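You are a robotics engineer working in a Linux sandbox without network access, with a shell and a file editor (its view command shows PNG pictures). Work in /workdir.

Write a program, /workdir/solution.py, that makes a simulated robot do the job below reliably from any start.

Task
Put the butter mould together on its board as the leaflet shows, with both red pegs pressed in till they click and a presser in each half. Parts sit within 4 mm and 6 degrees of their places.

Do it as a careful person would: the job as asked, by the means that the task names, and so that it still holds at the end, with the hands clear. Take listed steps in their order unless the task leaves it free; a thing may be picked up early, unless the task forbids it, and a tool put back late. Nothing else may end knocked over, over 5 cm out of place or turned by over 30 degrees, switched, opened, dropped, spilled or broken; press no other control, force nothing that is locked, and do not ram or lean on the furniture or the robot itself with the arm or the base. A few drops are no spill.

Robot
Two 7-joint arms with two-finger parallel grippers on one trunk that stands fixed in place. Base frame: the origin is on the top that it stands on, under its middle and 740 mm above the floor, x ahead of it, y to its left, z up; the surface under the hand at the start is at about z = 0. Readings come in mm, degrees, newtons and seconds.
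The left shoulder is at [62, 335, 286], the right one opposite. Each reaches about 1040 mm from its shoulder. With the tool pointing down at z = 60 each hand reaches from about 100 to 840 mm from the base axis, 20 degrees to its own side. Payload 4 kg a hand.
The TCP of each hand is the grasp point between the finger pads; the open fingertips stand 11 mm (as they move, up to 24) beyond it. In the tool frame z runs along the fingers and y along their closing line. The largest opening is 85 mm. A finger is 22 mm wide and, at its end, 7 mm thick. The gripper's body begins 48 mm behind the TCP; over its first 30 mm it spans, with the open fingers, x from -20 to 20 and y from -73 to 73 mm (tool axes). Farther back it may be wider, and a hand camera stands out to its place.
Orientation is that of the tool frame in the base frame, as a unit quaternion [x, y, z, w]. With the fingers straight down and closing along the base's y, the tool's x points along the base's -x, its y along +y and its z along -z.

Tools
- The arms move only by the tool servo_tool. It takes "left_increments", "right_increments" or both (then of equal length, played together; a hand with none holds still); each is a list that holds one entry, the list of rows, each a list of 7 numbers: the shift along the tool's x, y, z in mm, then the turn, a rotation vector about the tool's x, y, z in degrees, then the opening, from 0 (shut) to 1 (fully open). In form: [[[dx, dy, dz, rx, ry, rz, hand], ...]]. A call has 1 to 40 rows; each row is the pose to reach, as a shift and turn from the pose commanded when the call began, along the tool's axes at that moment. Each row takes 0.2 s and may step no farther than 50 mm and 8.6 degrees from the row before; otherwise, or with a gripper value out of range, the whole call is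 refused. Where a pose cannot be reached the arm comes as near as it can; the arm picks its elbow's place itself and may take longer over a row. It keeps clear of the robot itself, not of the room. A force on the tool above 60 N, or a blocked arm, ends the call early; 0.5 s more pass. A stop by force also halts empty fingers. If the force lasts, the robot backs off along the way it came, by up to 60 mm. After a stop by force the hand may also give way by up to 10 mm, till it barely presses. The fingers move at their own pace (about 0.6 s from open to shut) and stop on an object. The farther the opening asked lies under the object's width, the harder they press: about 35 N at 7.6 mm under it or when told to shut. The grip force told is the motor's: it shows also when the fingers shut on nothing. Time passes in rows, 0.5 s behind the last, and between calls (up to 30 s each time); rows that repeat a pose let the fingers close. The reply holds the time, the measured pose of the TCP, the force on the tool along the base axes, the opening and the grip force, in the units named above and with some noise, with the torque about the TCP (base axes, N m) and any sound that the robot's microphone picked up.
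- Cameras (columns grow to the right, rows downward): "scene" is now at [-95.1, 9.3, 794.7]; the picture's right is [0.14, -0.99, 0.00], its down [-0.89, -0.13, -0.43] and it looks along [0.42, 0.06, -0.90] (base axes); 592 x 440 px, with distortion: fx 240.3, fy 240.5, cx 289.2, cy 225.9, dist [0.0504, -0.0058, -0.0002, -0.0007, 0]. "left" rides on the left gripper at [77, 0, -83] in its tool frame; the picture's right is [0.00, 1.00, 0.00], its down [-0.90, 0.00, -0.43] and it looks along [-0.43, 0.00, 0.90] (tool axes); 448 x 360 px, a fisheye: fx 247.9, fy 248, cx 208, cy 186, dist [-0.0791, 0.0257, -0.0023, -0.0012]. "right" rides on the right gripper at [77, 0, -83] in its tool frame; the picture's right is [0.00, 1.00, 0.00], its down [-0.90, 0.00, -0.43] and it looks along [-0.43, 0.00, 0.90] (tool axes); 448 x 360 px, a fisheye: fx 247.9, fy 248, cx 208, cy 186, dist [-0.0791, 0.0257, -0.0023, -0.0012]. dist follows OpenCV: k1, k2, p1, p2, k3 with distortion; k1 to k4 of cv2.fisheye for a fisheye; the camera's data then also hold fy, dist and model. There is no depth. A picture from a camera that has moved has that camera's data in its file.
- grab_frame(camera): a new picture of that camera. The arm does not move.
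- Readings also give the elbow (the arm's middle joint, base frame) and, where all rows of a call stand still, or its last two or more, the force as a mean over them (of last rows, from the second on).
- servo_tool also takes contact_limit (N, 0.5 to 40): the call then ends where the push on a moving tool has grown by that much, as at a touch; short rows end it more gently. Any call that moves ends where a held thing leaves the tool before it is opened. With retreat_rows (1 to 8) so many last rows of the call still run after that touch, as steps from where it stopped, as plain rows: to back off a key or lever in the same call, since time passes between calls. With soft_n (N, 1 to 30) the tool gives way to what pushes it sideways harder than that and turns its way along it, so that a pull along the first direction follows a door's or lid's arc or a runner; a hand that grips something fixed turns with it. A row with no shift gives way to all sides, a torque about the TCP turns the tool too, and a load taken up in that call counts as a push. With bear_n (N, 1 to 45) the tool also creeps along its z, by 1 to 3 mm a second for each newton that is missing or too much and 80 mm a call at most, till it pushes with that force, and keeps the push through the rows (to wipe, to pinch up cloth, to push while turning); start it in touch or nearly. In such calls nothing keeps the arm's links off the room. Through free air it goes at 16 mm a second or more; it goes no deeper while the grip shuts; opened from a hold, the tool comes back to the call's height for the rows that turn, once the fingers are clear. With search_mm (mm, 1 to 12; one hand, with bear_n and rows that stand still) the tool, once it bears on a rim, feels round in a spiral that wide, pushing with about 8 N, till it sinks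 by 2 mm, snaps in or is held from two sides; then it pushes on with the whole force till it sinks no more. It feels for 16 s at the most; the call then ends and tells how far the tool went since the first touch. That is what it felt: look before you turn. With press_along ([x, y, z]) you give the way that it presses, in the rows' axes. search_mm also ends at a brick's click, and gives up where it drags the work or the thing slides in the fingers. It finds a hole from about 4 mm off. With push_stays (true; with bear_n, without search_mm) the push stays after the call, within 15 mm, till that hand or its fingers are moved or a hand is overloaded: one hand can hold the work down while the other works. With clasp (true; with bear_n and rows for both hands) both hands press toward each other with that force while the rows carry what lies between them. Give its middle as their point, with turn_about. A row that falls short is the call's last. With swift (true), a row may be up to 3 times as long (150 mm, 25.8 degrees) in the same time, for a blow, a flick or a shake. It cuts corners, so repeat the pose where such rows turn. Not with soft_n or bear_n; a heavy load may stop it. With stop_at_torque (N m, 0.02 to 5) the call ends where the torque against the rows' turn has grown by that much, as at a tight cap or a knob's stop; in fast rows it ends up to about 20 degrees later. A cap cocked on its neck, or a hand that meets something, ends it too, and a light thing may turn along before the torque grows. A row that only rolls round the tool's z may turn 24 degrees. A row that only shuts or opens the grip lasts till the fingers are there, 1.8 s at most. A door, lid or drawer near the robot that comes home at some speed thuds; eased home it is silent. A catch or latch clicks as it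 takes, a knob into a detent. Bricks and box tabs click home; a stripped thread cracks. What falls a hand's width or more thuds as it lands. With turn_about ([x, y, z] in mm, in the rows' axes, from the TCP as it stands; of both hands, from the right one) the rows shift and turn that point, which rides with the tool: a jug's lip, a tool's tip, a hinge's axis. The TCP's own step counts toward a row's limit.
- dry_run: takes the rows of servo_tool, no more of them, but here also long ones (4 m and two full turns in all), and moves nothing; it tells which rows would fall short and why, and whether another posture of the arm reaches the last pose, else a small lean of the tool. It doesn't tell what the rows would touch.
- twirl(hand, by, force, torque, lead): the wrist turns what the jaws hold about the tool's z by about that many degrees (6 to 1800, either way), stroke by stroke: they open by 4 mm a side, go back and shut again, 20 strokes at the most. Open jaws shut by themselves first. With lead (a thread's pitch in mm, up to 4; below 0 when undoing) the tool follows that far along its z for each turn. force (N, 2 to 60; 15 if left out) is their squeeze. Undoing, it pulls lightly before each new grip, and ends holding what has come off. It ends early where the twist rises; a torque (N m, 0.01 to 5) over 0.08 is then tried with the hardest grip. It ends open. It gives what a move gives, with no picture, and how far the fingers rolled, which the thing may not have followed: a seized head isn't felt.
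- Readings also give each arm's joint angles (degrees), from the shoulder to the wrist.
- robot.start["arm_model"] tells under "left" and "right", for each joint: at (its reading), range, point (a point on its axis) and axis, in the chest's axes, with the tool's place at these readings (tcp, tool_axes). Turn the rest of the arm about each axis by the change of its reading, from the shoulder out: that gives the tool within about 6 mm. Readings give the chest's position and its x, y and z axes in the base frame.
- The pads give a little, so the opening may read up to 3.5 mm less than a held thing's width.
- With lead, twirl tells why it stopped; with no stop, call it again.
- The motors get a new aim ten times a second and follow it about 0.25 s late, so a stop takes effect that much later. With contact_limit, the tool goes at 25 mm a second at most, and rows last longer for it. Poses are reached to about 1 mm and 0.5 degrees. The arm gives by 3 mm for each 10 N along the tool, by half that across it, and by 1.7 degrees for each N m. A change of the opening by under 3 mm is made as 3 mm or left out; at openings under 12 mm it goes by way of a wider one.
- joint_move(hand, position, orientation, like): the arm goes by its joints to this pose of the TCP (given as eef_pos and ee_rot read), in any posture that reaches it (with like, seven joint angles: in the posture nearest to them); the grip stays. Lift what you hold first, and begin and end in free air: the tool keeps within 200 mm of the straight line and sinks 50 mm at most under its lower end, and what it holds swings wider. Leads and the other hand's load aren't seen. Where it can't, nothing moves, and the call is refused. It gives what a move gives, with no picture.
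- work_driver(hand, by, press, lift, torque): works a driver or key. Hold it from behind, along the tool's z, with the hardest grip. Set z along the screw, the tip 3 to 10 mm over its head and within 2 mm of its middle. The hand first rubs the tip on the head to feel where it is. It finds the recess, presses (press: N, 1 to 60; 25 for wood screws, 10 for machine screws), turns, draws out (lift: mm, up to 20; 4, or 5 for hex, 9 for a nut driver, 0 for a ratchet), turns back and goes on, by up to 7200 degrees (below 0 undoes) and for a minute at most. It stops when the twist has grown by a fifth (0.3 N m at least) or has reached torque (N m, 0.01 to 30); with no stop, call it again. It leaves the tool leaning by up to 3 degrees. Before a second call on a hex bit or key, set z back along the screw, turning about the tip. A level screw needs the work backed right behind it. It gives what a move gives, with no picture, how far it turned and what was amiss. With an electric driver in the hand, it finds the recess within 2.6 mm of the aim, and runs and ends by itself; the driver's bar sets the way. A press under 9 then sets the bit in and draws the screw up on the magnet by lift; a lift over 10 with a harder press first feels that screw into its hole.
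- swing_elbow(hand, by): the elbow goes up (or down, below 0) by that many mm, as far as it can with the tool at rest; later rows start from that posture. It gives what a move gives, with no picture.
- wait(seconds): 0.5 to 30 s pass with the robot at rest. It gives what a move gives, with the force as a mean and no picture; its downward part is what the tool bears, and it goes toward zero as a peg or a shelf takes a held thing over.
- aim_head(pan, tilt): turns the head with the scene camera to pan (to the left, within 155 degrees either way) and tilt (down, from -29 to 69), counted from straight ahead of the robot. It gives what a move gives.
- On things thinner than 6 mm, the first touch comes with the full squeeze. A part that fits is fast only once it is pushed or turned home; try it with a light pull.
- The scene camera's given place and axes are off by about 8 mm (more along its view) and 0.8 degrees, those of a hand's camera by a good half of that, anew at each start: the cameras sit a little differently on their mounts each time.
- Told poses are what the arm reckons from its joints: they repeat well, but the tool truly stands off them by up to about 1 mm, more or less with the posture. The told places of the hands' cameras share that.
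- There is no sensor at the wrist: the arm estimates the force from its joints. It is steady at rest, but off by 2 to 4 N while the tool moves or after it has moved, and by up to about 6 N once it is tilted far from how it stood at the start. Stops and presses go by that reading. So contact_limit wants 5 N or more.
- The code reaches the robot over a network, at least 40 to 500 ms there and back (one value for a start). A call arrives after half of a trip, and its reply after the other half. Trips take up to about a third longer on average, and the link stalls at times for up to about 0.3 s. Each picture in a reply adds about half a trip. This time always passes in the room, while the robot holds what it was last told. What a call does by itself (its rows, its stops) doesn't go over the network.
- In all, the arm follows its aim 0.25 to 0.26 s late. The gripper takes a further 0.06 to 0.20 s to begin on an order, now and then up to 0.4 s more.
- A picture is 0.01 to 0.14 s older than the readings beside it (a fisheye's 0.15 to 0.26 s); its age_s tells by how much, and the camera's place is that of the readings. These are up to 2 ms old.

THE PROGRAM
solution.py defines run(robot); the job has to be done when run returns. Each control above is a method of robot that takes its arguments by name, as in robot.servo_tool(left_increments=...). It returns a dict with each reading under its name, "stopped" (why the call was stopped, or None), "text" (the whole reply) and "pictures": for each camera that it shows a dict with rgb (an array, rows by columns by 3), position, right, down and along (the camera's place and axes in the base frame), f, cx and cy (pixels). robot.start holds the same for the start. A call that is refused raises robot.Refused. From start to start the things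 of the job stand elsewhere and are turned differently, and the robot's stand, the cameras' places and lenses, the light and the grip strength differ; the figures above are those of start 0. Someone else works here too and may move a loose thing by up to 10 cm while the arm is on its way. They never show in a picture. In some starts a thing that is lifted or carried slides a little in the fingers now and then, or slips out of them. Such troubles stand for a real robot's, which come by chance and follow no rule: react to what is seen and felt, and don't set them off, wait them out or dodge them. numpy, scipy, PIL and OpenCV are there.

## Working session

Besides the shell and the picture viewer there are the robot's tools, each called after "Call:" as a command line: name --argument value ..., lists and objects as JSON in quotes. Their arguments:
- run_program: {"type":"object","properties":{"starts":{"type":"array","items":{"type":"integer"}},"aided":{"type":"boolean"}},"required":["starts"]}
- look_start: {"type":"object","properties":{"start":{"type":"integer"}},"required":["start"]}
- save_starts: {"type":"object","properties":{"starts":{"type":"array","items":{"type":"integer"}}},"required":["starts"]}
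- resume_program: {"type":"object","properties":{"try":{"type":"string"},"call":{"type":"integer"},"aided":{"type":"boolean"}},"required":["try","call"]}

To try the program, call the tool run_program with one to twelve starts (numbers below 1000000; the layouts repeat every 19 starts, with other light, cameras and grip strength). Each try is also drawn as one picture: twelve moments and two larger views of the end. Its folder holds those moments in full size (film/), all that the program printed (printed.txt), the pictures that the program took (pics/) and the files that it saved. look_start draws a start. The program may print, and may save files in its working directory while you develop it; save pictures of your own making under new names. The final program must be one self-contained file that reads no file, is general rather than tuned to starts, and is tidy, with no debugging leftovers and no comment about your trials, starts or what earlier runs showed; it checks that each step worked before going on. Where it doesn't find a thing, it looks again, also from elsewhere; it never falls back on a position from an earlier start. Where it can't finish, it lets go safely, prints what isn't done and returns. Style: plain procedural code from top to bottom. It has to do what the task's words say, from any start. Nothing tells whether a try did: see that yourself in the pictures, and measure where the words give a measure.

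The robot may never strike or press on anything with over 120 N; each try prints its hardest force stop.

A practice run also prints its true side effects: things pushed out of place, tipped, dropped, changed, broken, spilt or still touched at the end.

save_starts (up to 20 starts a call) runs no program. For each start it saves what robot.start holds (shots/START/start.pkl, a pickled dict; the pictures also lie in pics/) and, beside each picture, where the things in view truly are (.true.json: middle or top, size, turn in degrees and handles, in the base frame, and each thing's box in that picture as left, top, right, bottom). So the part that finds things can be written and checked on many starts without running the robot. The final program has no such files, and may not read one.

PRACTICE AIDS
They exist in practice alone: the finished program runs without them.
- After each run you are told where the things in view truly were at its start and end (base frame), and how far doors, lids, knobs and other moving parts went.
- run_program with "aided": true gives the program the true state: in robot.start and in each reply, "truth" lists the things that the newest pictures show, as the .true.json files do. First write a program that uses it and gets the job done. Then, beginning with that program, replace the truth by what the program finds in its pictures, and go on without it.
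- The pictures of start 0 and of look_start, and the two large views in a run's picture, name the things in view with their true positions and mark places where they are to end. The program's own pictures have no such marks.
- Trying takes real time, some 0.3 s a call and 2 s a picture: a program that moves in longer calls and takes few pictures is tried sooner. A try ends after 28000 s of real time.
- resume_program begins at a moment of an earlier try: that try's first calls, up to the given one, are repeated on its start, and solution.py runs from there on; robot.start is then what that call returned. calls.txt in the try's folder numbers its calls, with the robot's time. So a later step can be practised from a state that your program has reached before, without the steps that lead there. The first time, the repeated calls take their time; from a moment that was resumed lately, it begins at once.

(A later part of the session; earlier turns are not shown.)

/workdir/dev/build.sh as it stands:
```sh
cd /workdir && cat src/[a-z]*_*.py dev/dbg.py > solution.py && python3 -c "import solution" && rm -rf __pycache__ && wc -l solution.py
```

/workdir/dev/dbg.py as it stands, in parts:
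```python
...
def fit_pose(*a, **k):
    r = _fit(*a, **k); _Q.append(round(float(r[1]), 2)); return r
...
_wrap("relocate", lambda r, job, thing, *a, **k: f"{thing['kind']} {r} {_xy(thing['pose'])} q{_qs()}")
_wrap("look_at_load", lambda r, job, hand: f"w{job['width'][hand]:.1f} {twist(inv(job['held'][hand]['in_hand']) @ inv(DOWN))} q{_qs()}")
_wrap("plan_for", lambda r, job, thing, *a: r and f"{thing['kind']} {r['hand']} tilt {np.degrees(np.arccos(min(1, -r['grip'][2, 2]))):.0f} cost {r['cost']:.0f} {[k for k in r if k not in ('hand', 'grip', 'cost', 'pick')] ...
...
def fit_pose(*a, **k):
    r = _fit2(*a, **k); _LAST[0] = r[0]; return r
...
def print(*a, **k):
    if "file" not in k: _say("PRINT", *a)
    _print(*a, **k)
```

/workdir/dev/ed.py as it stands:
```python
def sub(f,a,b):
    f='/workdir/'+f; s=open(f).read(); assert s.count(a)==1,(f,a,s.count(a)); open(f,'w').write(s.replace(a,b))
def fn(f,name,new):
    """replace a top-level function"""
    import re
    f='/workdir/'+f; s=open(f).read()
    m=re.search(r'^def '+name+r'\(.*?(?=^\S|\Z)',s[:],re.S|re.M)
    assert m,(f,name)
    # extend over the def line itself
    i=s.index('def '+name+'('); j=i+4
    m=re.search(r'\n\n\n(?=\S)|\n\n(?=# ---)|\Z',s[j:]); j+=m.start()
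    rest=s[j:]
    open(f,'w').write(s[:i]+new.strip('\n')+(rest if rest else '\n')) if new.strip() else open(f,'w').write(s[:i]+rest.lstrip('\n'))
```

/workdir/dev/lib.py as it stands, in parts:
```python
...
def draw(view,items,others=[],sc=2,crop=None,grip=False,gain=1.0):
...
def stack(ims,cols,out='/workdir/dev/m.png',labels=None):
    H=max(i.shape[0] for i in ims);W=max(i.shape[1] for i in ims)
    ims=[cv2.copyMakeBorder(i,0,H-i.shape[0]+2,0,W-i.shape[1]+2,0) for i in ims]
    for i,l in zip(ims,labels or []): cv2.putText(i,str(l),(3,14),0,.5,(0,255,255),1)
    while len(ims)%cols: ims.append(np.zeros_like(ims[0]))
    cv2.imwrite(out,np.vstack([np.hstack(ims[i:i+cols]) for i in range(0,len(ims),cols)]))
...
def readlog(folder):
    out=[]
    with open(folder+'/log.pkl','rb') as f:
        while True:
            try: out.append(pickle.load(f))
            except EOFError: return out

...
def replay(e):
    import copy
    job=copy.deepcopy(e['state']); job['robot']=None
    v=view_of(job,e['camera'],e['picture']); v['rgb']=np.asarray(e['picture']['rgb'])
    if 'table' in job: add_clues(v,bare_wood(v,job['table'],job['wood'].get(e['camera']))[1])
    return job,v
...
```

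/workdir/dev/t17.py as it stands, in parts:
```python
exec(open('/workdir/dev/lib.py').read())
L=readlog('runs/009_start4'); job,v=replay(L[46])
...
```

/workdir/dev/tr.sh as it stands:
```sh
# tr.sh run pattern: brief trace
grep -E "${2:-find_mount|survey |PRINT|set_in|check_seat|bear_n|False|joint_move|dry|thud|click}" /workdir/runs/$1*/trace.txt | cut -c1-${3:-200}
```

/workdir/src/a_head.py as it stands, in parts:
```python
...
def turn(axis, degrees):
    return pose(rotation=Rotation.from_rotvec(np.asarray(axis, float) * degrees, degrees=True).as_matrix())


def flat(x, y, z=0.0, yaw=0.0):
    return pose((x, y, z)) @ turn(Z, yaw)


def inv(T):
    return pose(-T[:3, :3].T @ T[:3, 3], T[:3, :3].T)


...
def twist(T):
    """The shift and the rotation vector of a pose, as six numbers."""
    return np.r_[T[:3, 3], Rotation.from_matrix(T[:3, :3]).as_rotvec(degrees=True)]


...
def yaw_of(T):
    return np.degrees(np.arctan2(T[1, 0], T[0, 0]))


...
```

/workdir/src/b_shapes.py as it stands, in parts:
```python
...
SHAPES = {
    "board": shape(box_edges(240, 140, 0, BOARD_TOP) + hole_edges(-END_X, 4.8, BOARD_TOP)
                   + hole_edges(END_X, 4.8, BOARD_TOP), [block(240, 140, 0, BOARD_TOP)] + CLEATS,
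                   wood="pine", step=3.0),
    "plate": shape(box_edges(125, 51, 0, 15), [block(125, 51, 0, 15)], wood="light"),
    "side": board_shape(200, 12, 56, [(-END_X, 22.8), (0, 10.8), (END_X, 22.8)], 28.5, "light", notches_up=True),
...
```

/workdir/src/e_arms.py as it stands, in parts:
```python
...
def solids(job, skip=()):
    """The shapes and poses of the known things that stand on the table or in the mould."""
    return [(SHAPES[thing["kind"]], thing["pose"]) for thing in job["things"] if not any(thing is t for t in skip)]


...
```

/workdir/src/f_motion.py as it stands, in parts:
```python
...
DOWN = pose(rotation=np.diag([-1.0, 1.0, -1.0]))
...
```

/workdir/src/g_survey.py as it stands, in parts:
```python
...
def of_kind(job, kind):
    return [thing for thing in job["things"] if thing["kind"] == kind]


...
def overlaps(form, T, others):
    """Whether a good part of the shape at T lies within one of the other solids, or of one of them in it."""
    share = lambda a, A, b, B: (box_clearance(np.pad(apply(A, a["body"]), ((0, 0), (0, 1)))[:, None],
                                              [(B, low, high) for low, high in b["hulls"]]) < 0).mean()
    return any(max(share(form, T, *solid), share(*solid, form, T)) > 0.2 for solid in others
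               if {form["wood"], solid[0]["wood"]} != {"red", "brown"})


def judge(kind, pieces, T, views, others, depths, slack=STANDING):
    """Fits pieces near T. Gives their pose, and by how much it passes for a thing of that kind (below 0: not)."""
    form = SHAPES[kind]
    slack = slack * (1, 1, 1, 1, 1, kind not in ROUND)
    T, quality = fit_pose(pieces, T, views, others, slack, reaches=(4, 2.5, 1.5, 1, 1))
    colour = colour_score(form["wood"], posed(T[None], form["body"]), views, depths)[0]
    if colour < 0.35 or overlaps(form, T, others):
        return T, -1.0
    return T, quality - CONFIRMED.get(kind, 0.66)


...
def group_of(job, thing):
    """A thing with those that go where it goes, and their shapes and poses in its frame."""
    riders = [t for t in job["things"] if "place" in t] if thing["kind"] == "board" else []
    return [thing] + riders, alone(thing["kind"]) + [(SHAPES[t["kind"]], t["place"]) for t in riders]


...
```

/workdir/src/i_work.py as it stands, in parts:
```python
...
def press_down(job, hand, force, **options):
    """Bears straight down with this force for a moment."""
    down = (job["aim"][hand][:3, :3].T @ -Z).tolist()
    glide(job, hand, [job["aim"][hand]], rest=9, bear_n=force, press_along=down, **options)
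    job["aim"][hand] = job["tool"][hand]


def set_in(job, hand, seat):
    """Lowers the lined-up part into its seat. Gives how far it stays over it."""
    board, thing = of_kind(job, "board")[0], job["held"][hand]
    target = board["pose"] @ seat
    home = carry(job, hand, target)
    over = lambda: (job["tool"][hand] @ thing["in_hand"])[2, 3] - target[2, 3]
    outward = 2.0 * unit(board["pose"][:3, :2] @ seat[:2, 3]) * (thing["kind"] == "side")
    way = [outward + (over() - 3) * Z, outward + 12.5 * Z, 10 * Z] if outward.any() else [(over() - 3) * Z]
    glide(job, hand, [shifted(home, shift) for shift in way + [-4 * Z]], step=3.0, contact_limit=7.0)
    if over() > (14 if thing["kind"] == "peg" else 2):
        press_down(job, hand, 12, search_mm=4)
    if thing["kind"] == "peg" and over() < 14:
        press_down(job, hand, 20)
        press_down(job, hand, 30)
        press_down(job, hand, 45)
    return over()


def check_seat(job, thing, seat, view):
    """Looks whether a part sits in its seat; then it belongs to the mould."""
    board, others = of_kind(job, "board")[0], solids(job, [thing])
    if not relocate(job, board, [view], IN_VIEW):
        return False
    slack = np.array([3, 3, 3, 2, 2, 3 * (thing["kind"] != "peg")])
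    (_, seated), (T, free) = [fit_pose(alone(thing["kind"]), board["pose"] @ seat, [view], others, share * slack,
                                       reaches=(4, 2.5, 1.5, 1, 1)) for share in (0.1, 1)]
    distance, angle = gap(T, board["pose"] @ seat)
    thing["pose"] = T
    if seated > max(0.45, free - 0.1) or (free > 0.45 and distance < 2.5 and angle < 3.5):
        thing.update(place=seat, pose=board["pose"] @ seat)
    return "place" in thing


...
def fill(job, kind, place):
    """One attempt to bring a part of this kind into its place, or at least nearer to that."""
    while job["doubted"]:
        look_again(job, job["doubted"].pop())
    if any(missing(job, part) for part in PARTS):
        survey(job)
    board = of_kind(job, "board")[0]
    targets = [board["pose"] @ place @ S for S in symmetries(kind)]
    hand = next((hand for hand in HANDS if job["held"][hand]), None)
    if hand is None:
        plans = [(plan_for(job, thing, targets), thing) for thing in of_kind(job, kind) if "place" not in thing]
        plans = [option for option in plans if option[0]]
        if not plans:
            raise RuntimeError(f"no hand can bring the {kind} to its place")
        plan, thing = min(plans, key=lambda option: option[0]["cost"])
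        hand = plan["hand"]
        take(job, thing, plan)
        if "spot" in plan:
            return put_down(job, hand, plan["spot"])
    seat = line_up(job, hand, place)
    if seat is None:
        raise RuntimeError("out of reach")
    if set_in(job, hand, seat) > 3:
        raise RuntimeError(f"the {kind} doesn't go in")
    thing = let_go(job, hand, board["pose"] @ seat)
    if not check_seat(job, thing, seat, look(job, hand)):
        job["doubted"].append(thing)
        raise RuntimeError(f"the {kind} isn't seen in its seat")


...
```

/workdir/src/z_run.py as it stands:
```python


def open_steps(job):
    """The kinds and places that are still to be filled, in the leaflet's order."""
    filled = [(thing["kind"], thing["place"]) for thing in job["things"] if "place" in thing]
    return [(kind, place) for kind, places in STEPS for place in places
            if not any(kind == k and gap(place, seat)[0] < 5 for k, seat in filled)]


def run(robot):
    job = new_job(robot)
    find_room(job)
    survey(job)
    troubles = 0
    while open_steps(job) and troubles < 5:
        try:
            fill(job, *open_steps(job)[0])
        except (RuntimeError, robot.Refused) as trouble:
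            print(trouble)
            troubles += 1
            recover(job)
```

Call:
run_program --starts '[3,4,6]' --aided true

```text
start 3: the program ran to its end; ended at 525 s after 285 calls; force stops 0; side effects: bm divider is still touched; picture: runs/010_start3/film.png
truly, at the start (base frame, mm): mould board middle [226.0, 210.0, 14.0], turned -101.0 degrees; carved plate middle [394.0, 27.0, 8.0], turned 48.0 degrees; long side board middle [260.0, -229.0, 36.0], turned -59.0 degrees; thick end board middle [410.0, 247.0, 28.0], turned -20.0 degrees; butter presser middle [416.0, -229.0, 34.0], turned -12.0 degrees; long side board middle [305.0, -202.0, 36.0], turned -59.0 degrees; thick end board middle [249.0, 455.0, 28.0], turned -175.0 degrees; butter presser middle [215.0, -419.0, 34.0], turned -81.0 degrees; thin divider middle [216.0, -256.0, 28.0], turned -59.0 degrees; locking peg middle [281.0, -403.0, 50.0], turned -92.0 degrees; locking peg middle [331.0, -404.0, 50.0], turned -92.0 degrees; leaflet middle [581.0, 21.0, 133.0], turned -91.0 degrees; cream crock middle [570.0, -470.0, 59.0], turned -90.0 degrees; peg block middle [306.0, -404.0, 23.0], turned -92.0 degrees; draining rack middle [260.0, -229.0, 10.0], turned -59.0 degrees; butter crock middle [570.0, 370.0, 59.0], turned -90.0 degrees
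truly, at the end (base frame, mm): mould board middle [223.0, 207.0, 14.0], turned -101.0 degrees; carved plate middle [223.0, 207.0, 28.0], turned 79.0 degrees; long side board middle [192.0, 214.0, 48.0], turned 79.0 degrees; thick end board middle [209.0, 134.0, 48.0], turned -11.0 degrees; butter presser middle [416.0, -229.0, 34.0], turned -12.0 degrees; long side board middle [255.0, 201.0, 48.0], turned 79.0 degrees; thick end board middle [238.0, 281.0, 48.0], turned 169.0 degrees; butter presser middle [215.0, -419.0, 34.0], turned -81.0 degrees; thin divider middle [226.0, 208.0, 151.0], turned 169.0 degrees; locking peg middle [281.0, -403.0, 50.0], turned -92.0 degrees; locking peg middle [331.0, -404.0, 50.0], turned -92.0 degrees; draining rack middle [261.0, -229.0, 10.0], turned -59.0 degrees; peg block middle [306.0, -404.0, 23.0], turned -92.0 degrees; butter crock middle [570.0, 370.0, 59.0], turned -90.0 degrees; leaflet middle [581.0, 21.0, 133.0], turned -91.0 degrees
the right arm didn't get there (stopped in row 6 (right hand): the held thing left the tool; the commanded pose is now the measured one)
the left arm didn't get there (stopped in row 6 (left hand): the held thing left the tool; the commanded pose is now the measured one)
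the left arm didn't get there (stopped in row 4 (left hand): the held thing left the tool; the commanded pose is now the measured one)
the board isn't where it was
the board isn't where it was

start 4: the program ran to its end; ended at 895 s after 508 calls; force stops 0; side effects: none; picture: runs/010_start4/film.png
truly, at the start (base frame, mm): mould board middle [206.0, 155.0, 14.0], turned -80.0 degrees; carved plate middle [352.0, -31.0, 8.0], turned 101.0 degrees; long side board middle [205.0, -192.0, 36.0], turned -88.0 degrees; thick end board middle [334.0, 238.0, 28.0], turned -97.0 degrees; butter presser middle [315.0, -529.0, 34.0], turned 174.0 degrees; long side board middle [257.0, -190.0, 36.0], turned -88.0 degrees; thick end board middle [309.0, 432.0, 28.0], turned -44.0 degrees; butter presser middle [421.0, -296.0, 34.0], turned 120.0 degrees; thin divider middle [153.0, -194.0, 28.0], turned -88.0 degrees; locking peg middle [302.0, -431.0, 50.0], turned -63.0 degrees; locking peg middle [347.0, -409.0, 50.0], turned -63.0 degrees; leaflet middle [571.0, -23.0, 133.0], turned -92.0 degrees; cream crock middle [570.0, -470.0, 59.0], turned -90.0 degrees; peg block middle [324.0, -420.0, 23.0], turned -63.0 degrees; butter crock middle [570.0, 370.0, 59.0], turned -90.0 degrees
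truly, at the end (base frame, mm): mould board middle [206.0, 155.0, 14.0], turned -80.0 degrees; carved plate middle [206.0, 155.0, 28.0], turned 100.0 degrees; long side board middle [238.0, 160.0, 48.0], turned -80.0 degrees; thick end board middle [220.0, 81.0, 48.0], turned 10.0 degrees; butter presser middle [315.0, -529.0, 34.0], turned 174.0 degrees; long side board middle [175.0, 149.0, 48.0], turned -80.0 degrees; thick end board middle [313.0, 474.0, 11.0], turned -77.0 degrees; butter presser middle [421.0, -296.0, 34.0], turned 120.0 degrees; thin divider middle [153.0, -194.0, 28.0], turned -88.0 degrees; locking peg middle [302.0, -431.0, 50.0], turned -63.0 degrees; locking peg middle [347.0, -409.0, 50.0], turned -63.0 degrees; draining rack middle [205.0, -192.0, 10.0], turned -88.0 degrees; peg block middle [324.0, -420.0, 23.0], turned -63.0 degrees; leaflet middle [571.0, -23.0, 133.0], turned -92.0 degrees
the left arm didn't get there (stopped in row 6 (left hand): the held thing left the tool; the commanded pose is now the measured one)
not found: end
not found: end
not found: end
not found: end

start 6: the program ran to its end; ended at 573 s after 296 calls; force stops 0; side effects: bm divider is still touched; picture: runs/010_start6/film.png
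truly, at the start (base frame, mm): mould board middle [222.0, 225.0, 14.0], turned -91.0 degrees; carved plate middle [203.0, 23.0, 8.0], turned -35.0 degrees; long side board middle [236.0, -182.0, 36.0], turned -73.0 degrees; thick end board middle [377.0, 329.0, 28.0], turned -6.0 degrees; butter presser middle [287.0, -441.0, 34.0], turned -118.0 degrees; long side board middle [286.0, -167.0, 36.0], turned -73.0 degrees; thick end board middle [323.0, 489.0, 28.0], turned 124.0 degrees; butter presser middle [381.0, -252.0, 34.0], turned -3.0 degrees; thin divider middle [186.0, -197.0, 28.0], turned -73.0 degrees; locking peg middle [143.0, -358.0, 50.0], turned -95.0 degrees; locking peg middle [193.0, -363.0, 50.0], turned -95.0 degrees; leaflet middle [581.0, -84.0, 133.0], turned -93.0 degrees; cream crock middle [570.0, -420.0, 59.0], turned -90.0 degrees; draining rack middle [236.0, -182.0, 10.0], turned -73.0 degrees; butter crock middle [570.0, 420.0, 59.0], turned -90.0 degrees; peg block middle [168.0, -361.0, 23.0], turned -95.0 degrees
truly, at the end (base frame, mm): mould board middle [222.0, 225.0, 14.0], turned -91.0 degrees; carved plate middle [223.0, 226.0, 28.0], turned -91.0 degrees; long side board middle [191.0, 226.0, 48.0], turned 88.0 degrees; thick end board middle [221.0, 150.0, 48.0], turned -1.0 degrees; long side board middle [255.0, 224.0, 48.0], turned -91.0 degrees; thick end board middle [225.0, 300.0, 48.0], turned 178.0 degrees; butter presser middle [381.0, -252.0, 34.0], turned -3.0 degrees; thin divider middle [217.0, 225.0, 154.0], turned -1.0 degrees; locking peg middle [143.0, -358.0, 50.0], turned -95.0 degrees; butter crock middle [570.0, 420.0, 59.0], turned -90.0 degrees; draining rack middle [234.0, -183.0, 10.0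], turned -73.0 degrees
the right arm didn't get there (stopped in row 18 (right hand): the held thing left the tool; the commanded pose is now the measured one)
the end isn't seen in its seat
the divider isn't seen in its seat
the board isn't where it was
the board isn't where it was
```

```bash
cd /workdir; for r in 010_start3 010_start4 010_start6; do echo == $r; sh dev/tr.sh $r "PRINT|set_in|check_seat|bear_n|text:|False|joint_move|dry|thud|click" 190; done
```

```text
== 010_start3
[41] joint_move right {'hand': 'right'} STOP:  pos [219.7 -52.4 174.6] F [-0.4 -2.3 -0.4] w 85.1 []
[56] PRINT the right arm didn't get there (stopped in row 6 (right hand): the held thing left the tool; the commanded pose is now the measured one)
[85] joint_move left {'hand': 'left'} STOP:  pos [214.2 513.5 300.5] F [-0.7 -0.3  1.5] w 85.1 []
[93] set_in over -0.7 (5.3s)
[96] check_seat plate True q[0.95, 0.95] [ 1.   0.5 -0.5 -0.3  1.3  0. ] (0.1s)
[115] set_in over -0.3 (6.0s)
[118] check_seat side True q[0.75, 0.8] [-1.4 -1.   0.4 -1.4  0.3  0.1] (0.1s)
[129] joint_move left {'hand': 'left'} STOP:  pos [ 247.2 -208.8  182.7] F [ 0.5 -0.2  0.6] w 28.0 []
[147] servo_tool left {'bear_n': 12, 'search_mm': 4} STOP:  pos [187.  191.   72.5] F [3.3 4.2 6.8] w 12.0 []
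[147]    text: ["left joints allow a turn about the tool's z of: [240.0, -220.0]", 'the left tool went since the first touch: [-2.8, -5.0, -2.6]']
[147] set_in over 0.4 (60.3s)
[150] check_seat side True q[0.68, 0.85] [1.5 0.7 0.6 0.1 0.5 0. ] (0.2s)
[173] set_in over 1.5 (14.8s)
[176] check_seat end True q[0.92, 0.92] [-0.5 -0.1  1.5  0.1  0.2 -0.1] (0.1s)
[187] PRINT the left arm didn't get there (stopped in row 6 (left hand): the held thing left the tool; the commanded pose is now the measured one)
[214] PRINT the left arm didn't get there (stopped in row 4 (left hand): the held thing left the tool; the commanded pose is now the measured one)
[246] set_in over -0.3 (12.2s)
[249] check_seat end True q[0.86, 0.87] [ 0.6  0.2  1.6  0.3 -0.1 -0.2] (0.2s)
[254] joint_move left {'hand': 'left'} STOP:  pos [ 213.1 -252.4  173.7] F [0.6 1.  0. ] w 26.3 []
[268] relocate board False [221.7 205.9  -1.4  78.7   0.4] q[0.25, 0.25, 0.3, 0.31, 0.35, 0.35] (1.3s)
[268] PRINT the board isn't where it was
[285] relocate board False [223.  207.6  -1.3  78.7   0.3] q[0.22, 0.21, 0.31, 0.31, 0.35, 0.34] (1.2s)
[285] PRINT the board isn't where it was
== 010_start4
[57] set_in over -0.4 (5.2s)
[60] check_seat plate True q[0.94, 0.94] [ 0.5  0.1  0.3  0.3 -0.1  0.3] (0.1s)
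[83] set_in over 0.7 (5.0s)
[86] check_seat side True q[0.8, 0.79] [-0.2  0.4  1.2  0.6  0.6 -0. ] (0.1s)
[107] set_in over 0.4 (6.1s)
[110] check_seat side True q[0.61, 0.75] [-1.8 -0.3  0.9 -0.2  0.2  0.6] (0.2s)
[133] set_in over -0.3 (14.6s)
[136] check_seat end True q[0.83, 0.83] [-0.8 -0.5  0.6 -0.3  0.5 -0.5] (0.1s)
[147] PRINT the left arm didn't get there (stopped in row 6 (left hand): the held thing left the tool; the commanded pose is now the measured one)
[165] joint_move left {'hand': 'left'} STOP:  pos [330.  330.  279.8] F [0.3 1.7 0.8] w 85.3 []
[236] PRINT not found: end
[246] joint_move left {'hand': 'left'} STOP:  pos [304.7 -94.7 280.1] F [ 1.9 -0.4  1.5] w 85.3 []
[299] joint_move right {'hand': 'right'} STOP:  pos [ 129.6 -590.7  280.2] F [ 0.4 -0.3  1.2] w 85.3 []
[320] joint_move right {'hand': 'right'} STOP:  pos [195.1 -96.6 279.9] F [-0.1 -0.9  1. ] w 85.3 []
[329] PRINT not found: end
[339] joint_move left {'hand': 'left'} STOP:  pos [305.1 -94.5 280.6] F [ 0.5 -0.9  0.2] w 85.3 []
[372] joint_move right {'hand': 'right'} STOP:  pos [ 533.4 -203.2  280.2] F [ 0.1 -0.9 -1. ] w 85.3 []
[419] PRINT not found: end
[437] joint_move left {'hand': 'left'} STOP:  pos [330.2 329.3 280.1] F [1.1 1.1 0. ] w 85.3 []
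[508] PRINT not found: end
== 010_start6
[37] joint_move left {'hand': 'left'} STOP:  pos [441.5 -52.  175.7] F [ 0.9  1.2 -0.6] w 85.0 []
[64] set_in over -0.4 (6.7s)
[67] check_seat plate True q[0.93, 0.95] [ 0.8  0.2 -0.9 -0.3  1.1 -0.1] (0.1s)
[88] set_in over 0.3 (6.3s)
[91] check_seat side True q[0.85, 0.9] [-0.3 -0.6 -0.1 -0.1  0.4  0. ] (0.1s)
[104] servo_tool right {} STOP: stopped in row 18 (right hand): the held thing left the tool pos [228.8  67.3 224.7] F [ 0.9 -0.6 -0.8] w 0.0 ['heard: thud']
[104] PRINT the right arm didn't get there (stopped in row 18 (right hand): the held thing left the tool; the commanded pose is now the measured one)
[131] set_in over -0.2 (7.2s)
[134] check_seat side True q[0.85, 0.84] [ 0.1  0.2  0.3 -0.2 -0.7 -0.1] (0.1s)
[155] set_in over -0.8 (15.9s)
[158] check_seat end True q[0.78, 0.77] [-0.7 -0.1  0.4 -0.4  0.4 -0.1] (0.2s)
[178] servo_tool left {'bear_n': 12, 'search_mm': 4} STOP: stopped in row 10 (left hand): it sank and bears again, or i pos [229.4 300.7  73.3] F [-0.2 -0.2 -2.5] w 22.0 []
[178]    text: ["left joints allow a turn about the tool's z of: [280.0, -270.0]", 'the left tool went since the first touch: [-1.3, 1.2, -11.8]', 'stopped in row 10 (left hand): it sank and
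[178] set_in over -1.9 (36.0s)
[181] check_seat end False q[0.51, 0.7] [-1.7  0.3  1.8  0.6  0.  -0.2] (0.1s)
[181] PRINT the end isn't seen in its seat
[212] set_in over -1.1 (13.0s)
[215] check_seat end True q[0.84, 0.86] [-0.1 -0.3  0.2 -0.4  0.3  0.2] (0.2s)
[240] set_in over -1.4 (8.7s)
[243] relocate board False [222.  225.2  -1.9  88.8   0. ] q[0.16, 0.16, 0.19, 0.19, 0.17, 0.16] (1.2s)
[243] check_seat divider False q[] [-127.    22.9  -35.     1.3    0.7   91.6] (1.2s)
[243] PRINT the divider isn't seen in its seat
[271] relocate board False [222.  225.2  -1.9  88.8   0. ] q[0.52, 0.52, 0.41, 0.41, 0.45, 0.45] (1.3s)
[271] PRINT the board isn't where it was
[296] relocate board False [216.1 224.4 -20.9  88.8   0. ] q[0.41, 0.41, 0.36, 0.36, 0.43, 0.43] (1.4s)
[296] PRINT the board isn't where it was
```

```bash
cd /workdir; grep -E -B6 -A3 "held thing left" runs/010_start3/trace.txt | cut -c1-170 | head -50; grep -E -B5 -A2 "^\[268\] relocate" runs/010_start3/trace.txt | cut -c1-170;  grep -E -B14 "^\[147\] set_in" runs/010_start3/trace.txt | cut -c1-170
```

```text
[48] pic 12 right fill/take/look
[48] relocate plate True [394.3  26.5  -1.1  47.9   0.2] q[0.94] (0.1s)
[51] pic 13 right fill/take/look
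[51] relocate plate True [394.3  26.4  -0.9  47.8   0.5] q[0.9] (0.1s)
[55] pic 14 right outer/look_at_load/look
[55] look_at_load w50.4 [  -0.4    0.5   22.9    0.     0.  -180. ] q[0.91, 0.91] (1.2s)
[56] servo_tool right {} STOP: stopped in row 6 (right hand): the held thing left the tool; pos [394.3  26.1 128.6] F [-1.4 -1.6  0.7] w 0.0 []
[56] PRINT the right arm didn't get there (stopped in row 6 (right hand): the held thing left the tool; the commanded pose is now the measured one)
[62] pic 15 left survey/visit_station/look
[67] pic 16 left survey/visit_station/look
[67] survey crock[ 572. -460.   -0.    0.    0.] end[249. 454.  -0.   4.   0.] board[226. 210.   0.  79.   0.] peg[ 330. -403.    6.   -0.    0.] end[409. 246.  -0. 160. 
--
[179] pic 45 left fill/take/look
[179] relocate end True [248.2 454.3  -1.    4.6   0.6] q[0.92] (0.1s)
[182] pic 46 left fill/take/look
[182] relocate end True [247.4 454.   -0.6   4.6   0.3] q[0.93] (0.1s)
[186] pic 47 left outer/look_at_load/look
[186] look_at_load w22.1 [   5.8    1.2   53.9  -41.8   -0.9 -174.3] q[0.94, 0.94] (1.1s)
[187] servo_tool left {} STOP: stopped in row 6 (left hand): the held thing left the tool;  pos [253.  453.6 159.8] F [-2.8 -1.  -1.9] w 0.0 []
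[187] PRINT the left arm didn't get there (stopped in row 6 (left hand): the held thing left the tool; the commanded pose is now the measured one)
[196] pic 48 left survey/visit_station/look
[201] pic 49 left survey/visit_station/look
[201] survey crock[ 572. -460.   -0.    0.    0.] board[223. 208.  -2.  79.   0.] peg[ 330. -403.    6.   -0.    0.] block[ 305. -404.   -0.   88.    0.] peg[ 281. -403. 
--
[206] pic 50 left fill/take/look
[206] relocate end True [249.5 449.6  -1.3  18.5   0.3] q[0.92] (0.1s)
[209] pic 51 left fill/take/look
[209] relocate end True [249.6 449.4  -0.5  18.6   0.3] q[0.91] (0.1s)
[213] pic 52 left outer/look_at_load/look
[213] look_at_load w22.1 [  3.3   1.1  55.   22.    0.6 178.6] q[0.94, 0.94] (1.0s)
[214] servo_tool left {} STOP: stopped in row 4 (left hand): the held thing left the tool;  pos [252.  450.5 124.8] F [ 0.5 -2.5 -2. ] w 0.0 []
[214] PRINT the left arm didn't get there (stopped in row 4 (left hand): the held thing left the tool; the commanded pose is now the measured one)
[220] pic 53 left survey/visit_station/look
[225] pic 54 left survey/visit_station/look
[225] survey crock[ 572. -460.   -0.    0.    0.] board[223. 208.  -2.  79.   0.] peg[ 330. -403.    6.   -0.    0.] block[ 305. -404.   -0.   88.    0.] peg[ 281. -403. 
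[258] relocate divider True [ 217.1 -256.3    7.1  120.4    0.2] q[0.8] (0.1s)
[262] pic 64 left outer/look_at_load/look
[262] look_at_load w10.1 [   3.2    0.4   42.6  -21.9   -0.2 -177.8] q[0.79, 0.81] (1.0s)
[268] pic 65 left outer/look_at_load/look
[268] look_at_load w10.1 [   3.3    0.8   42.6  -21.9   -0.4 -178.2] q[0.88, 0.89] (1.0s)
[268] relocate board False [221.7 205.9  -1.4  78.7   0.4] q[0.25, 0.25, 0.3, 0.31, 0.35, 0.35] (1.3s)
[268] PRINT the board isn't where it was
[275] pic 66 right look_again/visit_station/look
[141] look_at_load w12.0 [  23.6    1.    52.3  -41.9   -0.8 -174.7] q[0.83, 0.8] (1.0s)
[141] relocate board True [225.  212.1  -0.8  78.4   0.7] q[0.86] (0.1s)
[141]    off [ 2.7  1.4 75.1  0.3  0.8  0.3]
[143] pic 35 left outer/look_at_load/look
[143] look_at_load w12.0 [  23.6    1.    52.3  -41.9   -0.9 -174.7] q[0.82, 0.81] (1.0s)
[143] relocate board True [224.9 212.4  -0.6  78.5   0.6] q[0.86] (0.1s)
[143]    off [ 1.   1.  14.1  0.3  0.1  0.2]
[145] pic 36 left outer/look_at_load/look
[145] look_at_load w12.0 [  23.6    1.    52.3  -41.9   -0.6 -174.7] q[0.82, 0.84] (1.0s)
[145] relocate board True [225.  212.7  -0.2  78.6   0.7] q[0.86] (0.1s)
[145]    off [-0.1 -0.6 22.6 -0.4  0.  -0.3]
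[146] servo_tool left {'contact_limit': 7.0} STOP: stopped in row 11 (left hand): the force on the tool changed pos [189.6 195.9  75.3] F [-1.7 -3.2  1.2] w 12.0 []
[147] servo_tool left {'bear_n': 12, 'search_mm': 4} STOP:  pos [187.  191.   72.5] F [3.3 4.2 6.8] w 12.0 []
[147]    text: ["left joints allow a turn about the tool's z of: [240.0, -220.0]", 'the left tool went since the first touch: [-2.8, -5.0, -2.6]']
[147] set_in over 0.4 (60.3s)
```

View /workdir/runs/010_start6/film.png

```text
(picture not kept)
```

```bash
cd /workdir && python3 - <<'E'
exec(open('/workdir/dev/ed.py').read())
sub('src/g_survey.py','if colour < 0.35 or overlaps(form, T, others):','if (colour < 0.35 and not pieces[1:]) or overlaps(form, T, others):')
sub('src/i_work.py','''    if over() > (14 if thing["kind"] == "peg" else 2):
        press_down(job, hand, 12, search_mm=4)
''','''    if over() > 1.5:
        press_down(job, hand, 13)
    if over() > (14 if thing["kind"] == "peg" else 3.5):
        press_down(job, hand, 13, search_mm=4)
''')
sub('src/i_work.py','(free > 0.45 and distance < 2.5 and angle < 3.5)','(free > 0.5 and distance < 4 and angle < 3.5)')
sub('src/i_work.py','if set_in(job, hand, seat) > 3:','if set_in(job, hand, seat) > 3.5:')
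sub('src/z_run.py','''            troubles += 1
''','''            troubles += 1
            if "not found" in str(trouble): return
''')
sub('dev/dbg.py','''{twist(inv(job['held'][hand]['in_hand']) @ inv(DOWN))}''','''{twist(DOWN @ job['held'][hand]['in_hand'] @ (np.eye(4) if job['held'][hand]['in_hand'][1, 1] > 0 else turn(Z, 180)))}''')
E
sh dev/build.sh
```

```text
1576 solution.py
```

Call:
run_program --starts '[2,7]' --aided true

```text
start 2: the program ran to its end; ended at 362 s after 203 calls; force stops 0; side effects: bm peg1 is still touched; picture: runs/011_start2/film.png
truly, at the start (base frame, mm): mould board middle [177.0, 97.0, 14.0], turned -83.0 degrees; carved plate middle [343.0, -4.0, 8.0], turned -141.0 degrees; long side board middle [144.0, -167.0, 36.0], turned -104.0 degrees; thick end board middle [348.0, 407.0, 28.0], turned -6.0 degrees; butter presser middle [338.0, -246.0, 34.0], turned -162.0 degrees; long side board middle [194.0, -179.0, 36.0], turned -104.0 degrees; thick end board middle [366.0, 298.0, 28.0], turned 66.0 degrees; butter presser middle [305.0, -514.0, 34.0], turned 26.0 degrees; thin divider middle [93.0, -154.0, 28.0], turned -104.0 degrees; locking peg middle [216.0, -396.0, 50.0], turned -69.0 degrees; locking peg middle [262.0, -378.0, 50.0], turned -69.0 degrees; leaflet middle [600.0, 20.0, 133.0], turned -89.0 degrees; cream crock middle [570.0, -420.0, 59.0], turned -90.0 degrees; peg block middle [239.0, -387.0, 23.0], turned -69.0 degrees; draining rack middle [144.0, -167.0, 10.0], turned -104.0 degrees
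truly, at the end (base frame, mm): mould board middle [177.0, 97.0, 14.0], turned -83.0 degrees; carved plate middle [177.0, 97.0, 28.0], turned -83.0 degrees; long side board middle [144.0, 93.0, 48.0], turned 97.0 degrees; thick end board middle [166.0, 172.0, 48.0], turned 7.0 degrees; butter presser middle [338.0, -246.0, 34.0], turned -162.0 degrees; long side board middle [208.0, 102.0, 48.0], turned -83.0 degrees; thick end board middle [186.0, 23.0, 48.0], turned 7.0 degrees; butter presser middle [305.0, -514.0, 34.0], turned 26.0 degrees; thin divider middle [177.0, 97.0, 55.0], turned -172.0 degrees; locking peg middle [216.0, -396.0, 50.0], turned -69.0 degrees; locking peg middle [262.0, -379.0, 171.0], turned -68.0 degrees; peg block middle [239.0, -387.0, 23.0], turned -69.0 degrees; draining rack middle [144.0, -167.0, 10.0], turned -104.0 degrees; cream crock middle [570.0, -420.0, 59.0], turned -90.0 degrees; leaflet middle [600.0, 20.0, 133.0], turned -89.0 degrees
out of reach
out of reach
out of reach
out of reach
out of reach

start 7: the program ran to its end; ended at 481 s after 261 calls; force stops 0; side effects: bm peg1 is still touched; picture: runs/011_start7/film.png
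truly, at the start (base frame, mm): mould board middle [222.0, 1.0, 14.0], turned -75.0 degrees; carved plate middle [391.0, 0.0, 8.0], turned 118.0 degrees; long side board middle [320.0, -304.0, 36.0], turned -59.0 degrees; thick end board middle [307.0, 192.0, 28.0], turned -145.0 degrees; butter presser middle [231.0, -616.0, 34.0], turned -89.0 degrees; long side board middle [365.0, -277.0, 36.0], turned -59.0 degrees; thick end board middle [319.0, 315.0, 28.0], turned 75.0 degrees; butter presser middle [422.0, -476.0, 34.0], turned 65.0 degrees; thin divider middle [275.0, -330.0, 28.0], turned -59.0 degrees; locking peg middle [201.0, -493.0, 50.0], turned -65.0 degrees; locking peg middle [246.0, -472.0, 50.0], turned -65.0 degrees; cream crock middle [570.0, -570.0, 59.0], turned -90.0 degrees; leaflet middle [601.0, -166.0, 133.0], turned -92.0 degrees; draining rack middle [320.0, -304.0, 10.0], turned -59.0 degrees; peg block middle [223.0, -483.0, 23.0], turned -65.0 degrees; butter crock middle [570.0, 270.0, 59.0], turned -90.0 degrees
truly, at the end (base frame, mm): mould board middle [308.0, -328.0, 153.0], turned -178.0 degrees; carved plate middle [317.0, -328.0, 163.0], turned 2.0 degrees; long side board middle [330.0, -296.0, 184.0], turned -178.0 degrees; thick end board middle [272.0, -330.0, 229.0], turned 91.0 degrees; butter presser middle [231.0, -616.0, 34.0], turned -89.0 degrees; long side board middle [332.0, -360.0, 184.0], turned -178.0 degrees; thick end board middle [391.0, -326.0, 138.0], turned -89.0 degrees; butter presser middle [422.0, -476.0, 34.0], turned 65.0 degrees; thin divider middle [336.0, -328.0, 190.0], turned -89.0 degrees; locking peg middle [201.0, -493.0, 50.0], turned -65.0 degrees; locking peg middle [288.0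, -329.0, 254.0], turned -50.0 degrees; draining rack middle [320.0, -304.0, 10.0], turned -59.0 degrees; peg block middle [223.0, -483.0, 23.0], turned -65.0 degrees; leaflet middle [601.0, -166.0, 133.0], turned -92.0 degrees; cream crock middle [570.0, -570.0, 59.0], turned -90.0 degrees
the peg doesn't go in
the board isn't where it was
the mould isn't found
the board isn't where it was
the mould isn't found
```

```bash
cd /workdir; for r in 011_start2 011_start7; do echo == $r; sh dev/tr.sh $r "PRINT|set_in|check_seat|bear_n|text:|False|dry|thud|click" 170; done
```

```text
== 011_start2
[65] set_in over -0.2 (4.7s)
[68] check_seat plate True q[0.94, 0.94] [ 1.2 -0.5  0.8  0.1  1.2  0. ] (0.1s)
[93] set_in over 1.0 (5.9s)
[96] check_seat side True q[0.86, 0.85] [-0.8  0.6  1.1 -0.8  0.5  0.2] (0.1s)
[119] set_in over 0.1 (5.2s)
[122] check_seat side True q[0.86, 0.87] [ 0.3 -0.1  0.1  0.2 -0.3  0.1] (0.2s)
[141] set_in over 0.4 (9.9s)
[144] check_seat end True q[0.9, 0.91] [-0.3 -0.4  0.4 -0.2  1.  -0.2] (0.2s)
[166] servo_tool left {'bear_n': 13} STOP:  pos [172.6 171.1  88.9] F [ 1.6 -0.7 11.8] w 22.1 []
[167] servo_tool left {'bear_n': 13, 'search_mm': 4} STOP: stopped in row 10 (left hand): it sank and bears again, or i pos [171.1 173.   73.9] F [ 1.2 -0.4  2.4] w 22.1 
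[167]    text: ["left joints allow a turn about the tool's z of: [320.0, -230.0]", 'the left tool went since the first touch: [-1.5, 1.8, -15.0]', 'stopped in row 10 (lef
[167] set_in over -0.1 (28.5s)
[170] check_seat end True q[0.84, 0.84] [-0.3  0.2  0.3 -0.  -0.2 -0.3] (0.2s)
[189] set_in over -0.0 (8.3s)
[192] check_seat divider True q[0.87, 0.87] [-0.  -0.1 -0.6  0.3 -0.4 -0. ] (0.2s)
[203] PRINT out of reach
[203] PRINT out of reach
[203] PRINT out of reach
[203] PRINT out of reach
[203] PRINT out of reach
== 011_start7
[57] set_in over -0.3 (4.9s)
[60] check_seat plate True q[0.95, 0.95] [ 0.1  0.1 -0.7 -0.3 -0.6 -0.3] (0.1s)
[83] set_in over 0.0 (5.5s)
[86] check_seat side True q[0.76, 0.71] [-0.9 -0.1  1.1  0.2  1.2 -0.1] (0.1s)
[106] servo_tool left {'bear_n': 13} STOP:  pos [186.2   9.   76.9] F [ 0.1  1.9 10.4] w 12.0 []
[107] servo_tool left {'bear_n': 13, 'search_mm': 4} STOP: stopped in row 10 (left hand): it sank and bears again, or i pos [187.1  10.6  70.7] F [ 1.4 -0.1  0.8] w 12.0 
[107]    text: ["left joints allow a turn about the tool's z of: [240.0, -230.0]", 'the left tool went since the first touch: [1.0, 1.5, -6.1]', 'stopped in row 10 (left 
[107] set_in over -0.3 (21.6s)
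[110] check_seat side True q[0.54, 0.81] [ 1.1 -0.8 -0.1 -0.4  0.3 -1. ] (0.2s)
[137] set_in over 0.2 (10.7s)
[140] check_seat end True q[0.86, 0.86] [-0.5 -0.2  0.9 -0.4  0.5 -0.1] (0.2s)
[161] set_in over -0.2 (10.4s)
[164] check_seat end True q[0.81, 0.82] [-0.3  0.2  0.7 -0.  -0.1 -0.2] (0.2s)
[188] set_in over -0.7 (7.5s)
[191] check_seat divider True q[0.8, 0.8] [-0.7  0.2  0.6 -0.1 -0.  -0.1] (0.2s)
[215] servo_tool right {'bear_n': 13} STOP:  pos [242.  -68.6 131.2] F [-2.7 -1.  10.5] w 18.0 []
[216] servo_tool right {'bear_n': 13, 'search_mm': 4} STOP:  pos [244.8 -65.8 123.7] F [-9.3 -4.3  9.1] w 17.6 []
[216]    text: ["right joints allow a turn about the tool's z of: [240.0, -260.0]", 'the right tool went since the first touch: [2.8, 2.8, -7.4]']
[216] set_in over 18.9 (73.2s)
[216] PRINT the peg doesn't go in
[220] relocate board False [221.8   0.7   0.1 104.1   3.3] q[0.4, 0.39, 0.41, 0.41, 0.41, 0.41] (1.4s)
[220] PRINT the board isn't where it was
[230] relocate board False [221.8   0.7   0.1 104.1   3.3] q[0.15] (1.1s)
[238] relocate board False [221.8   0.7   0.1 104.1   3.3] q[0.16] (1.1s)
[238] PRINT the mould isn't found
[243] relocate board False [221.8   0.7   0.1 104.1   3.3] q[0.41, 0.41, 0.34, 0.34, 0.32, 0.32] (1.5s)
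[243] PRINT the board isn't where it was
[253] relocate board False [221.8   0.7   0.1 104.1   3.3] q[0.16] (1.1s)
[261] relocate board False [221.8   0.7   0.1 104.1   3.3] q[0.16] (1.1s)
[261] PRINT the mould isn't found
```

```bash
cd /workdir && grep -E -A28 "^\[191\] check_seat" runs/011_start7/trace.txt | cut -c1-150;  grep -E -A9 "^\[192\] check_seat" runs/011_start2/trace.txt | cut -c1-150; grep -E -B12 "^\[166\] servo" runs/011_start2/trace.txt | cut -c1-150
```

```text
[191] check_seat divider True q[0.8, 0.8] [-0.7  0.2  0.6 -0.1 -0.  -0.1] (0.2s)
[191] plan_for peg right tilt 14 cost 21 [] (1.3s)
[191] plan_for peg right tilt 14 cost 21 [] (3.4s)
[194] pic 54 right fill/take/look
[194] relocate peg True [ 245.1 -472.3    5.7   -0.     0.2] q[0.86] (0.1s)
[197] pic 55 right fill/take/look
[197] relocate peg True [ 244.5 -472.8    5.9   -0.     0.3] q[0.81] (0.1s)
[201] pic 56 right outer/look_at_load/look
[201] look_at_load w18.0 [-20.8   0.6 -94.1   3.5  13.7  29.9] q[0.82, 0.87] (1.0s)
[209] pic 57 right outer/look_at_load/look
[209] look_at_load w18.0 [-20.7  -0.2 -94.3   3.   13.9  29.9] q[0.8, 0.78] (1.0s)
[209] relocate board True [221.6   1.2  -0.6 104.2   1.1] q[0.88] (0.2s)
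[209]    off [ 0.6  0.9 32.3  0.1 -0.5  0.2]
[211] pic 58 right outer/look_at_load/look
[211] look_at_load w18.0 [-20.4  -0.7 -94.4   2.5  14.   30. ] q[0.86, 0.82] (0.9s)
[211] relocate board True [221.7   0.9  -0.2 104.2   1.9] q[0.9] (0.1s)
[211]    off [ 0.2  0.6 13.5  0.3 -0.2  0.2]
[213] pic 59 right outer/look_at_load/look
[213] look_at_load w18.0 [-20.5  -0.8 -94.4   2.4  14.   30. ] q[0.82, 0.82] (0.9s)
[213] relocate board True [221.8   0.7   0.1 104.1   3.3] q[0.89] (0.2s)
[213]    off [-0.3  0.9 75.1  0.3  0.2  0.2]
[214] servo_tool right {'contact_limit': 7.0} STOP: stopped in row 18 (right hand): the force on the tool change pos [241.6 -69.1 136. ] F [-0.6 -0.8 
[215] servo_tool right {'bear_n': 13} STOP:  pos [242.  -68.6 131.2] F [-2.7 -1.  10.5] w 18.0 []
[216] servo_tool right {'bear_n': 13, 'search_mm': 4} STOP:  pos [244.8 -65.8 123.7] F [-9.3 -4.3  9.1] w 17.6 []
[216]    text: ["right joints allow a turn about the tool's z of: [240.0, -260.0]", 'the right tool went since the first touch: [2.8, 2.8, -7.4]']
[216] set_in over 18.9 (73.2s)
[216] PRINT the peg doesn't go in
[220] pic 60 right outer/look_at_load/look
[220] look_at_load w18.0 [-19.8  -0.6 -94.2   2.5  14.   30. ] q[0.53, 0.53, 0.45, 0.48, 0.5, 0.49] (1.4s)
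[192] check_seat divider True q[0.87, 0.87] [-0.  -0.1 -0.6  0.3 -0.4 -0. ] (0.2s)
[192] plan_for peg right tilt 27 cost 29 [] (3.4s)
[192] plan_for peg right tilt 14 cost 21 [] (2.4s)
[195] pic 54 right fill/take/look
[195] relocate peg True [ 261.  -378.     5.8   -0.     0.2] q[0.82] (0.1s)
[198] pic 55 right fill/take/look
[198] relocate peg True [ 260.7 -378.2    5.6    0.     0.1] q[0.9] (0.1s)
[202] pic 56 right outer/look_at_load/look
[202] look_at_load w17.9 [-22.2   0.1 -90.3   0.1  13.3  -0. ] q[0.63, 0.7, 0.4, 0.44, 0.51, 0.5] (1.3s)
[203] PRINT out of reach
[160] look_at_load w22.1 [-19.2   0.2 -51.2  -0.3  26.9  -0.1] q[0.93, 0.83] (1.3s)
[160] relocate board True [176.1  96.4  -0.2  97.1   0.2] q[0.87] (0.1s)
[160]    off [-0.1  2.  32.3  0.2 -0.1 -0.3]
[162] pic 44 left outer/look_at_load/look
[162] look_at_load w22.1 [-19.3   0.2 -51.   -0.4  26.8  -0.1] q[0.92, 0.92] (0.9s)
[162] relocate board True [176.3  96.2  -0.1  97.    0.3] q[0.85] (0.1s)
[162]    off [ 0.1  0.5 13.5  0.3 -0.   0.3]
[164] pic 45 left outer/look_at_load/look
[164] look_at_load w22.1 [-19.2   0.2 -51.1  -0.4  26.8  -0.1] q[0.92, 0.92] (0.9s)
[164] relocate board True [176.1  95.5  -0.3  97.1   0.2] q[0.86] (0.1s)
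[164]    off [ 0.8 -0.2 64.8  0.1  0.1 -0.4]
[165] servo_tool left {'contact_limit': 7.0} STOP: stopped in row 20 (left hand): the force on the tool changed pos [172.5 171.   89. ] F [ 2.  -1.   
[166] servo_tool left {'bear_n': 13} STOP:  pos [172.6 171.1  88.9] F [ 1.6 -0.7 11.8] w 22.1 []
```

```bash
cd /workdir && cat > dev/t18.py <<'E'
exec(open('/workdir/dev/lib.py').read())
ims=[]
for r,i,tr in (('011_start7',59,(222,1,104.5)),('011_start2',45,(177,97,97))):
    e=readlog('runs/'+r)[i]; job,v=replay(e); h=e['camera']; b=of_kind(job,'board')[0]
    held=(SHAPES[job['held'][h]['kind']],job['tool'][h]@job['held'][h]['in_hand']); v['hiders'].append(held)
    g,p=group_of(job,b); oth=solids(job,g)
    T,q=fit_pose(p,flat(*b['pose'][:2,3],0,yaw_of(b['pose'])),[v],oth,np.array([20,20,1,.1,.1,20]),reaches=(4,2.5,1.5,1,1)); print(twist(T),q,tr)
    ims.append(draw(v,[(p,T)],oth,sc=2.4)[:700,50:950])
stack(ims,2)
E
python3 dev/t18.py
```

```text
[221.7    0.65  -0.41   0.03  -0.02 104.18] 0.8854624070931338 (222, 1, 104.5)
[175.99  95.54  -0.22  -0.03  -0.05  97.13] 0.8629494613503671 (177, 97, 97)
```

View /workdir/dev/m.png

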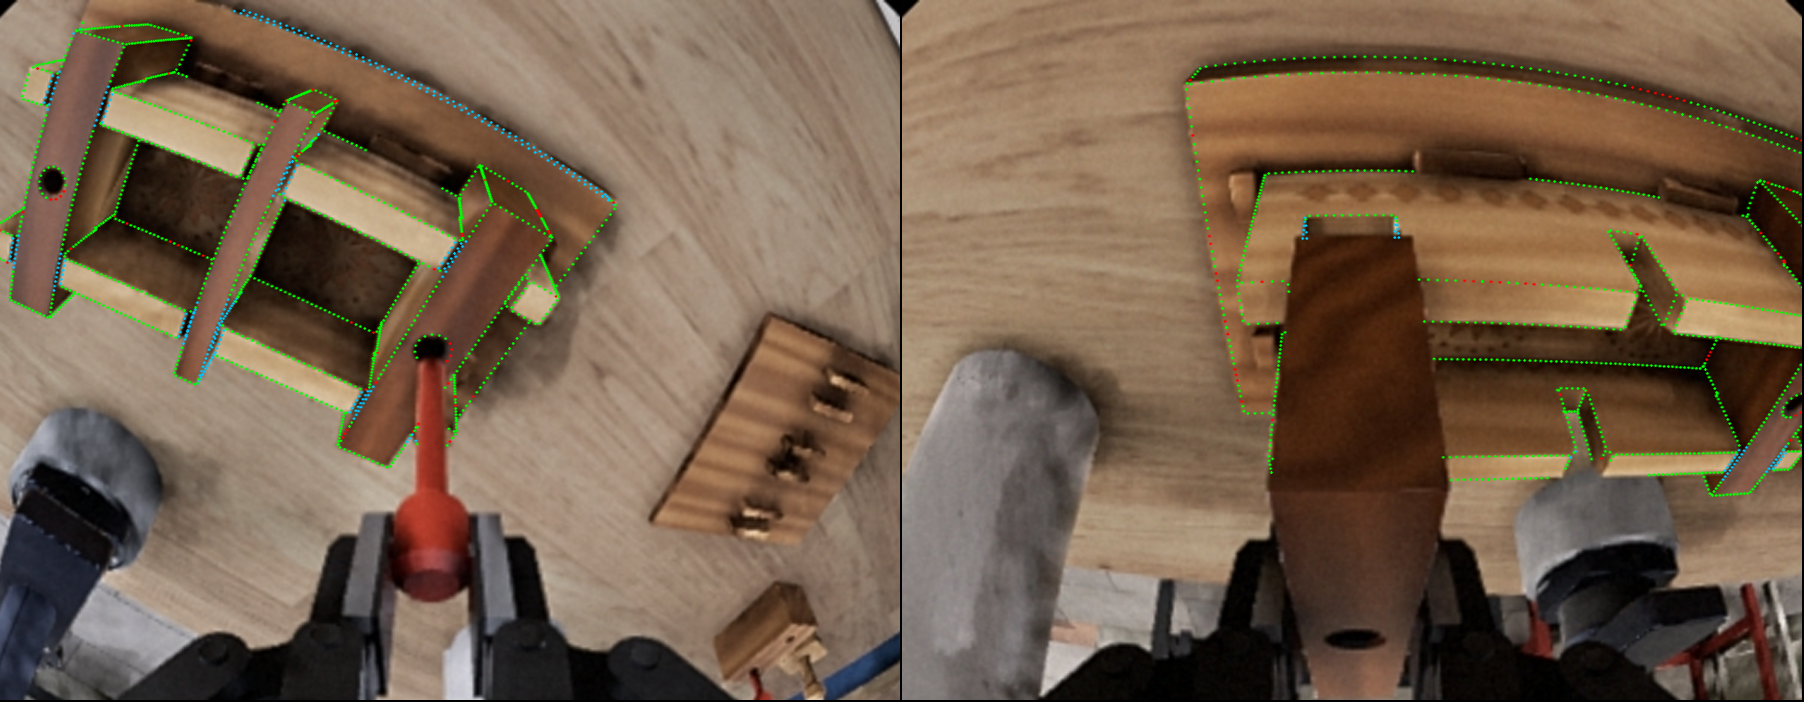

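```bash
cd /workdir && sed -n 212,218p runs/011_start7/calls.txt | cut -c1-160; cat > solution.py <<'E'
import numpy as np
from scipy.spatial.transform import Rotation
def run(robot):
    r=robot.start
    R=Rotation.from_quat(r["right_ee_rot"]).as_matrix()
    print(r["right_eef_pos"],r["right_ft_force"])
    for f in (10,15,20,25,30,37,45):
        r=robot.servo_tool(right_increments=[[[0,0,0,0,0,0,0.0]]*10],bear_n=f,press_along=(R.T@[0,0,-1.0]).tolist())
        print(f,r["right_eef_pos"],r["right_ft_force"],r["right_moment"],r["right_width"],r["stopped"],[l for l in r["text"].split("\n") if "heard" in l])
    robot.grab_frame(camera="right")
    r=robot.servo_tool(right_increments=[[[0,0,0,0,0,0,0.4]]*4])
    d=R.T@[0,0,1.0]
    r=robot.servo_tool(right_increments=[[[*(d*k*10).tolist(),0,0,0,0.4] for k in range(1,7)]])
    robot.grab_frame(camera="right")
E
```

```text
212 391.1 s servo_tool
213 391.2 s grab_frame
214 395.7 s servo_tool
215 398.3 s servo_tool
216 415.1 s servo_tool
217 417.1 s servo_tool
218 417.4 s dry_run
```

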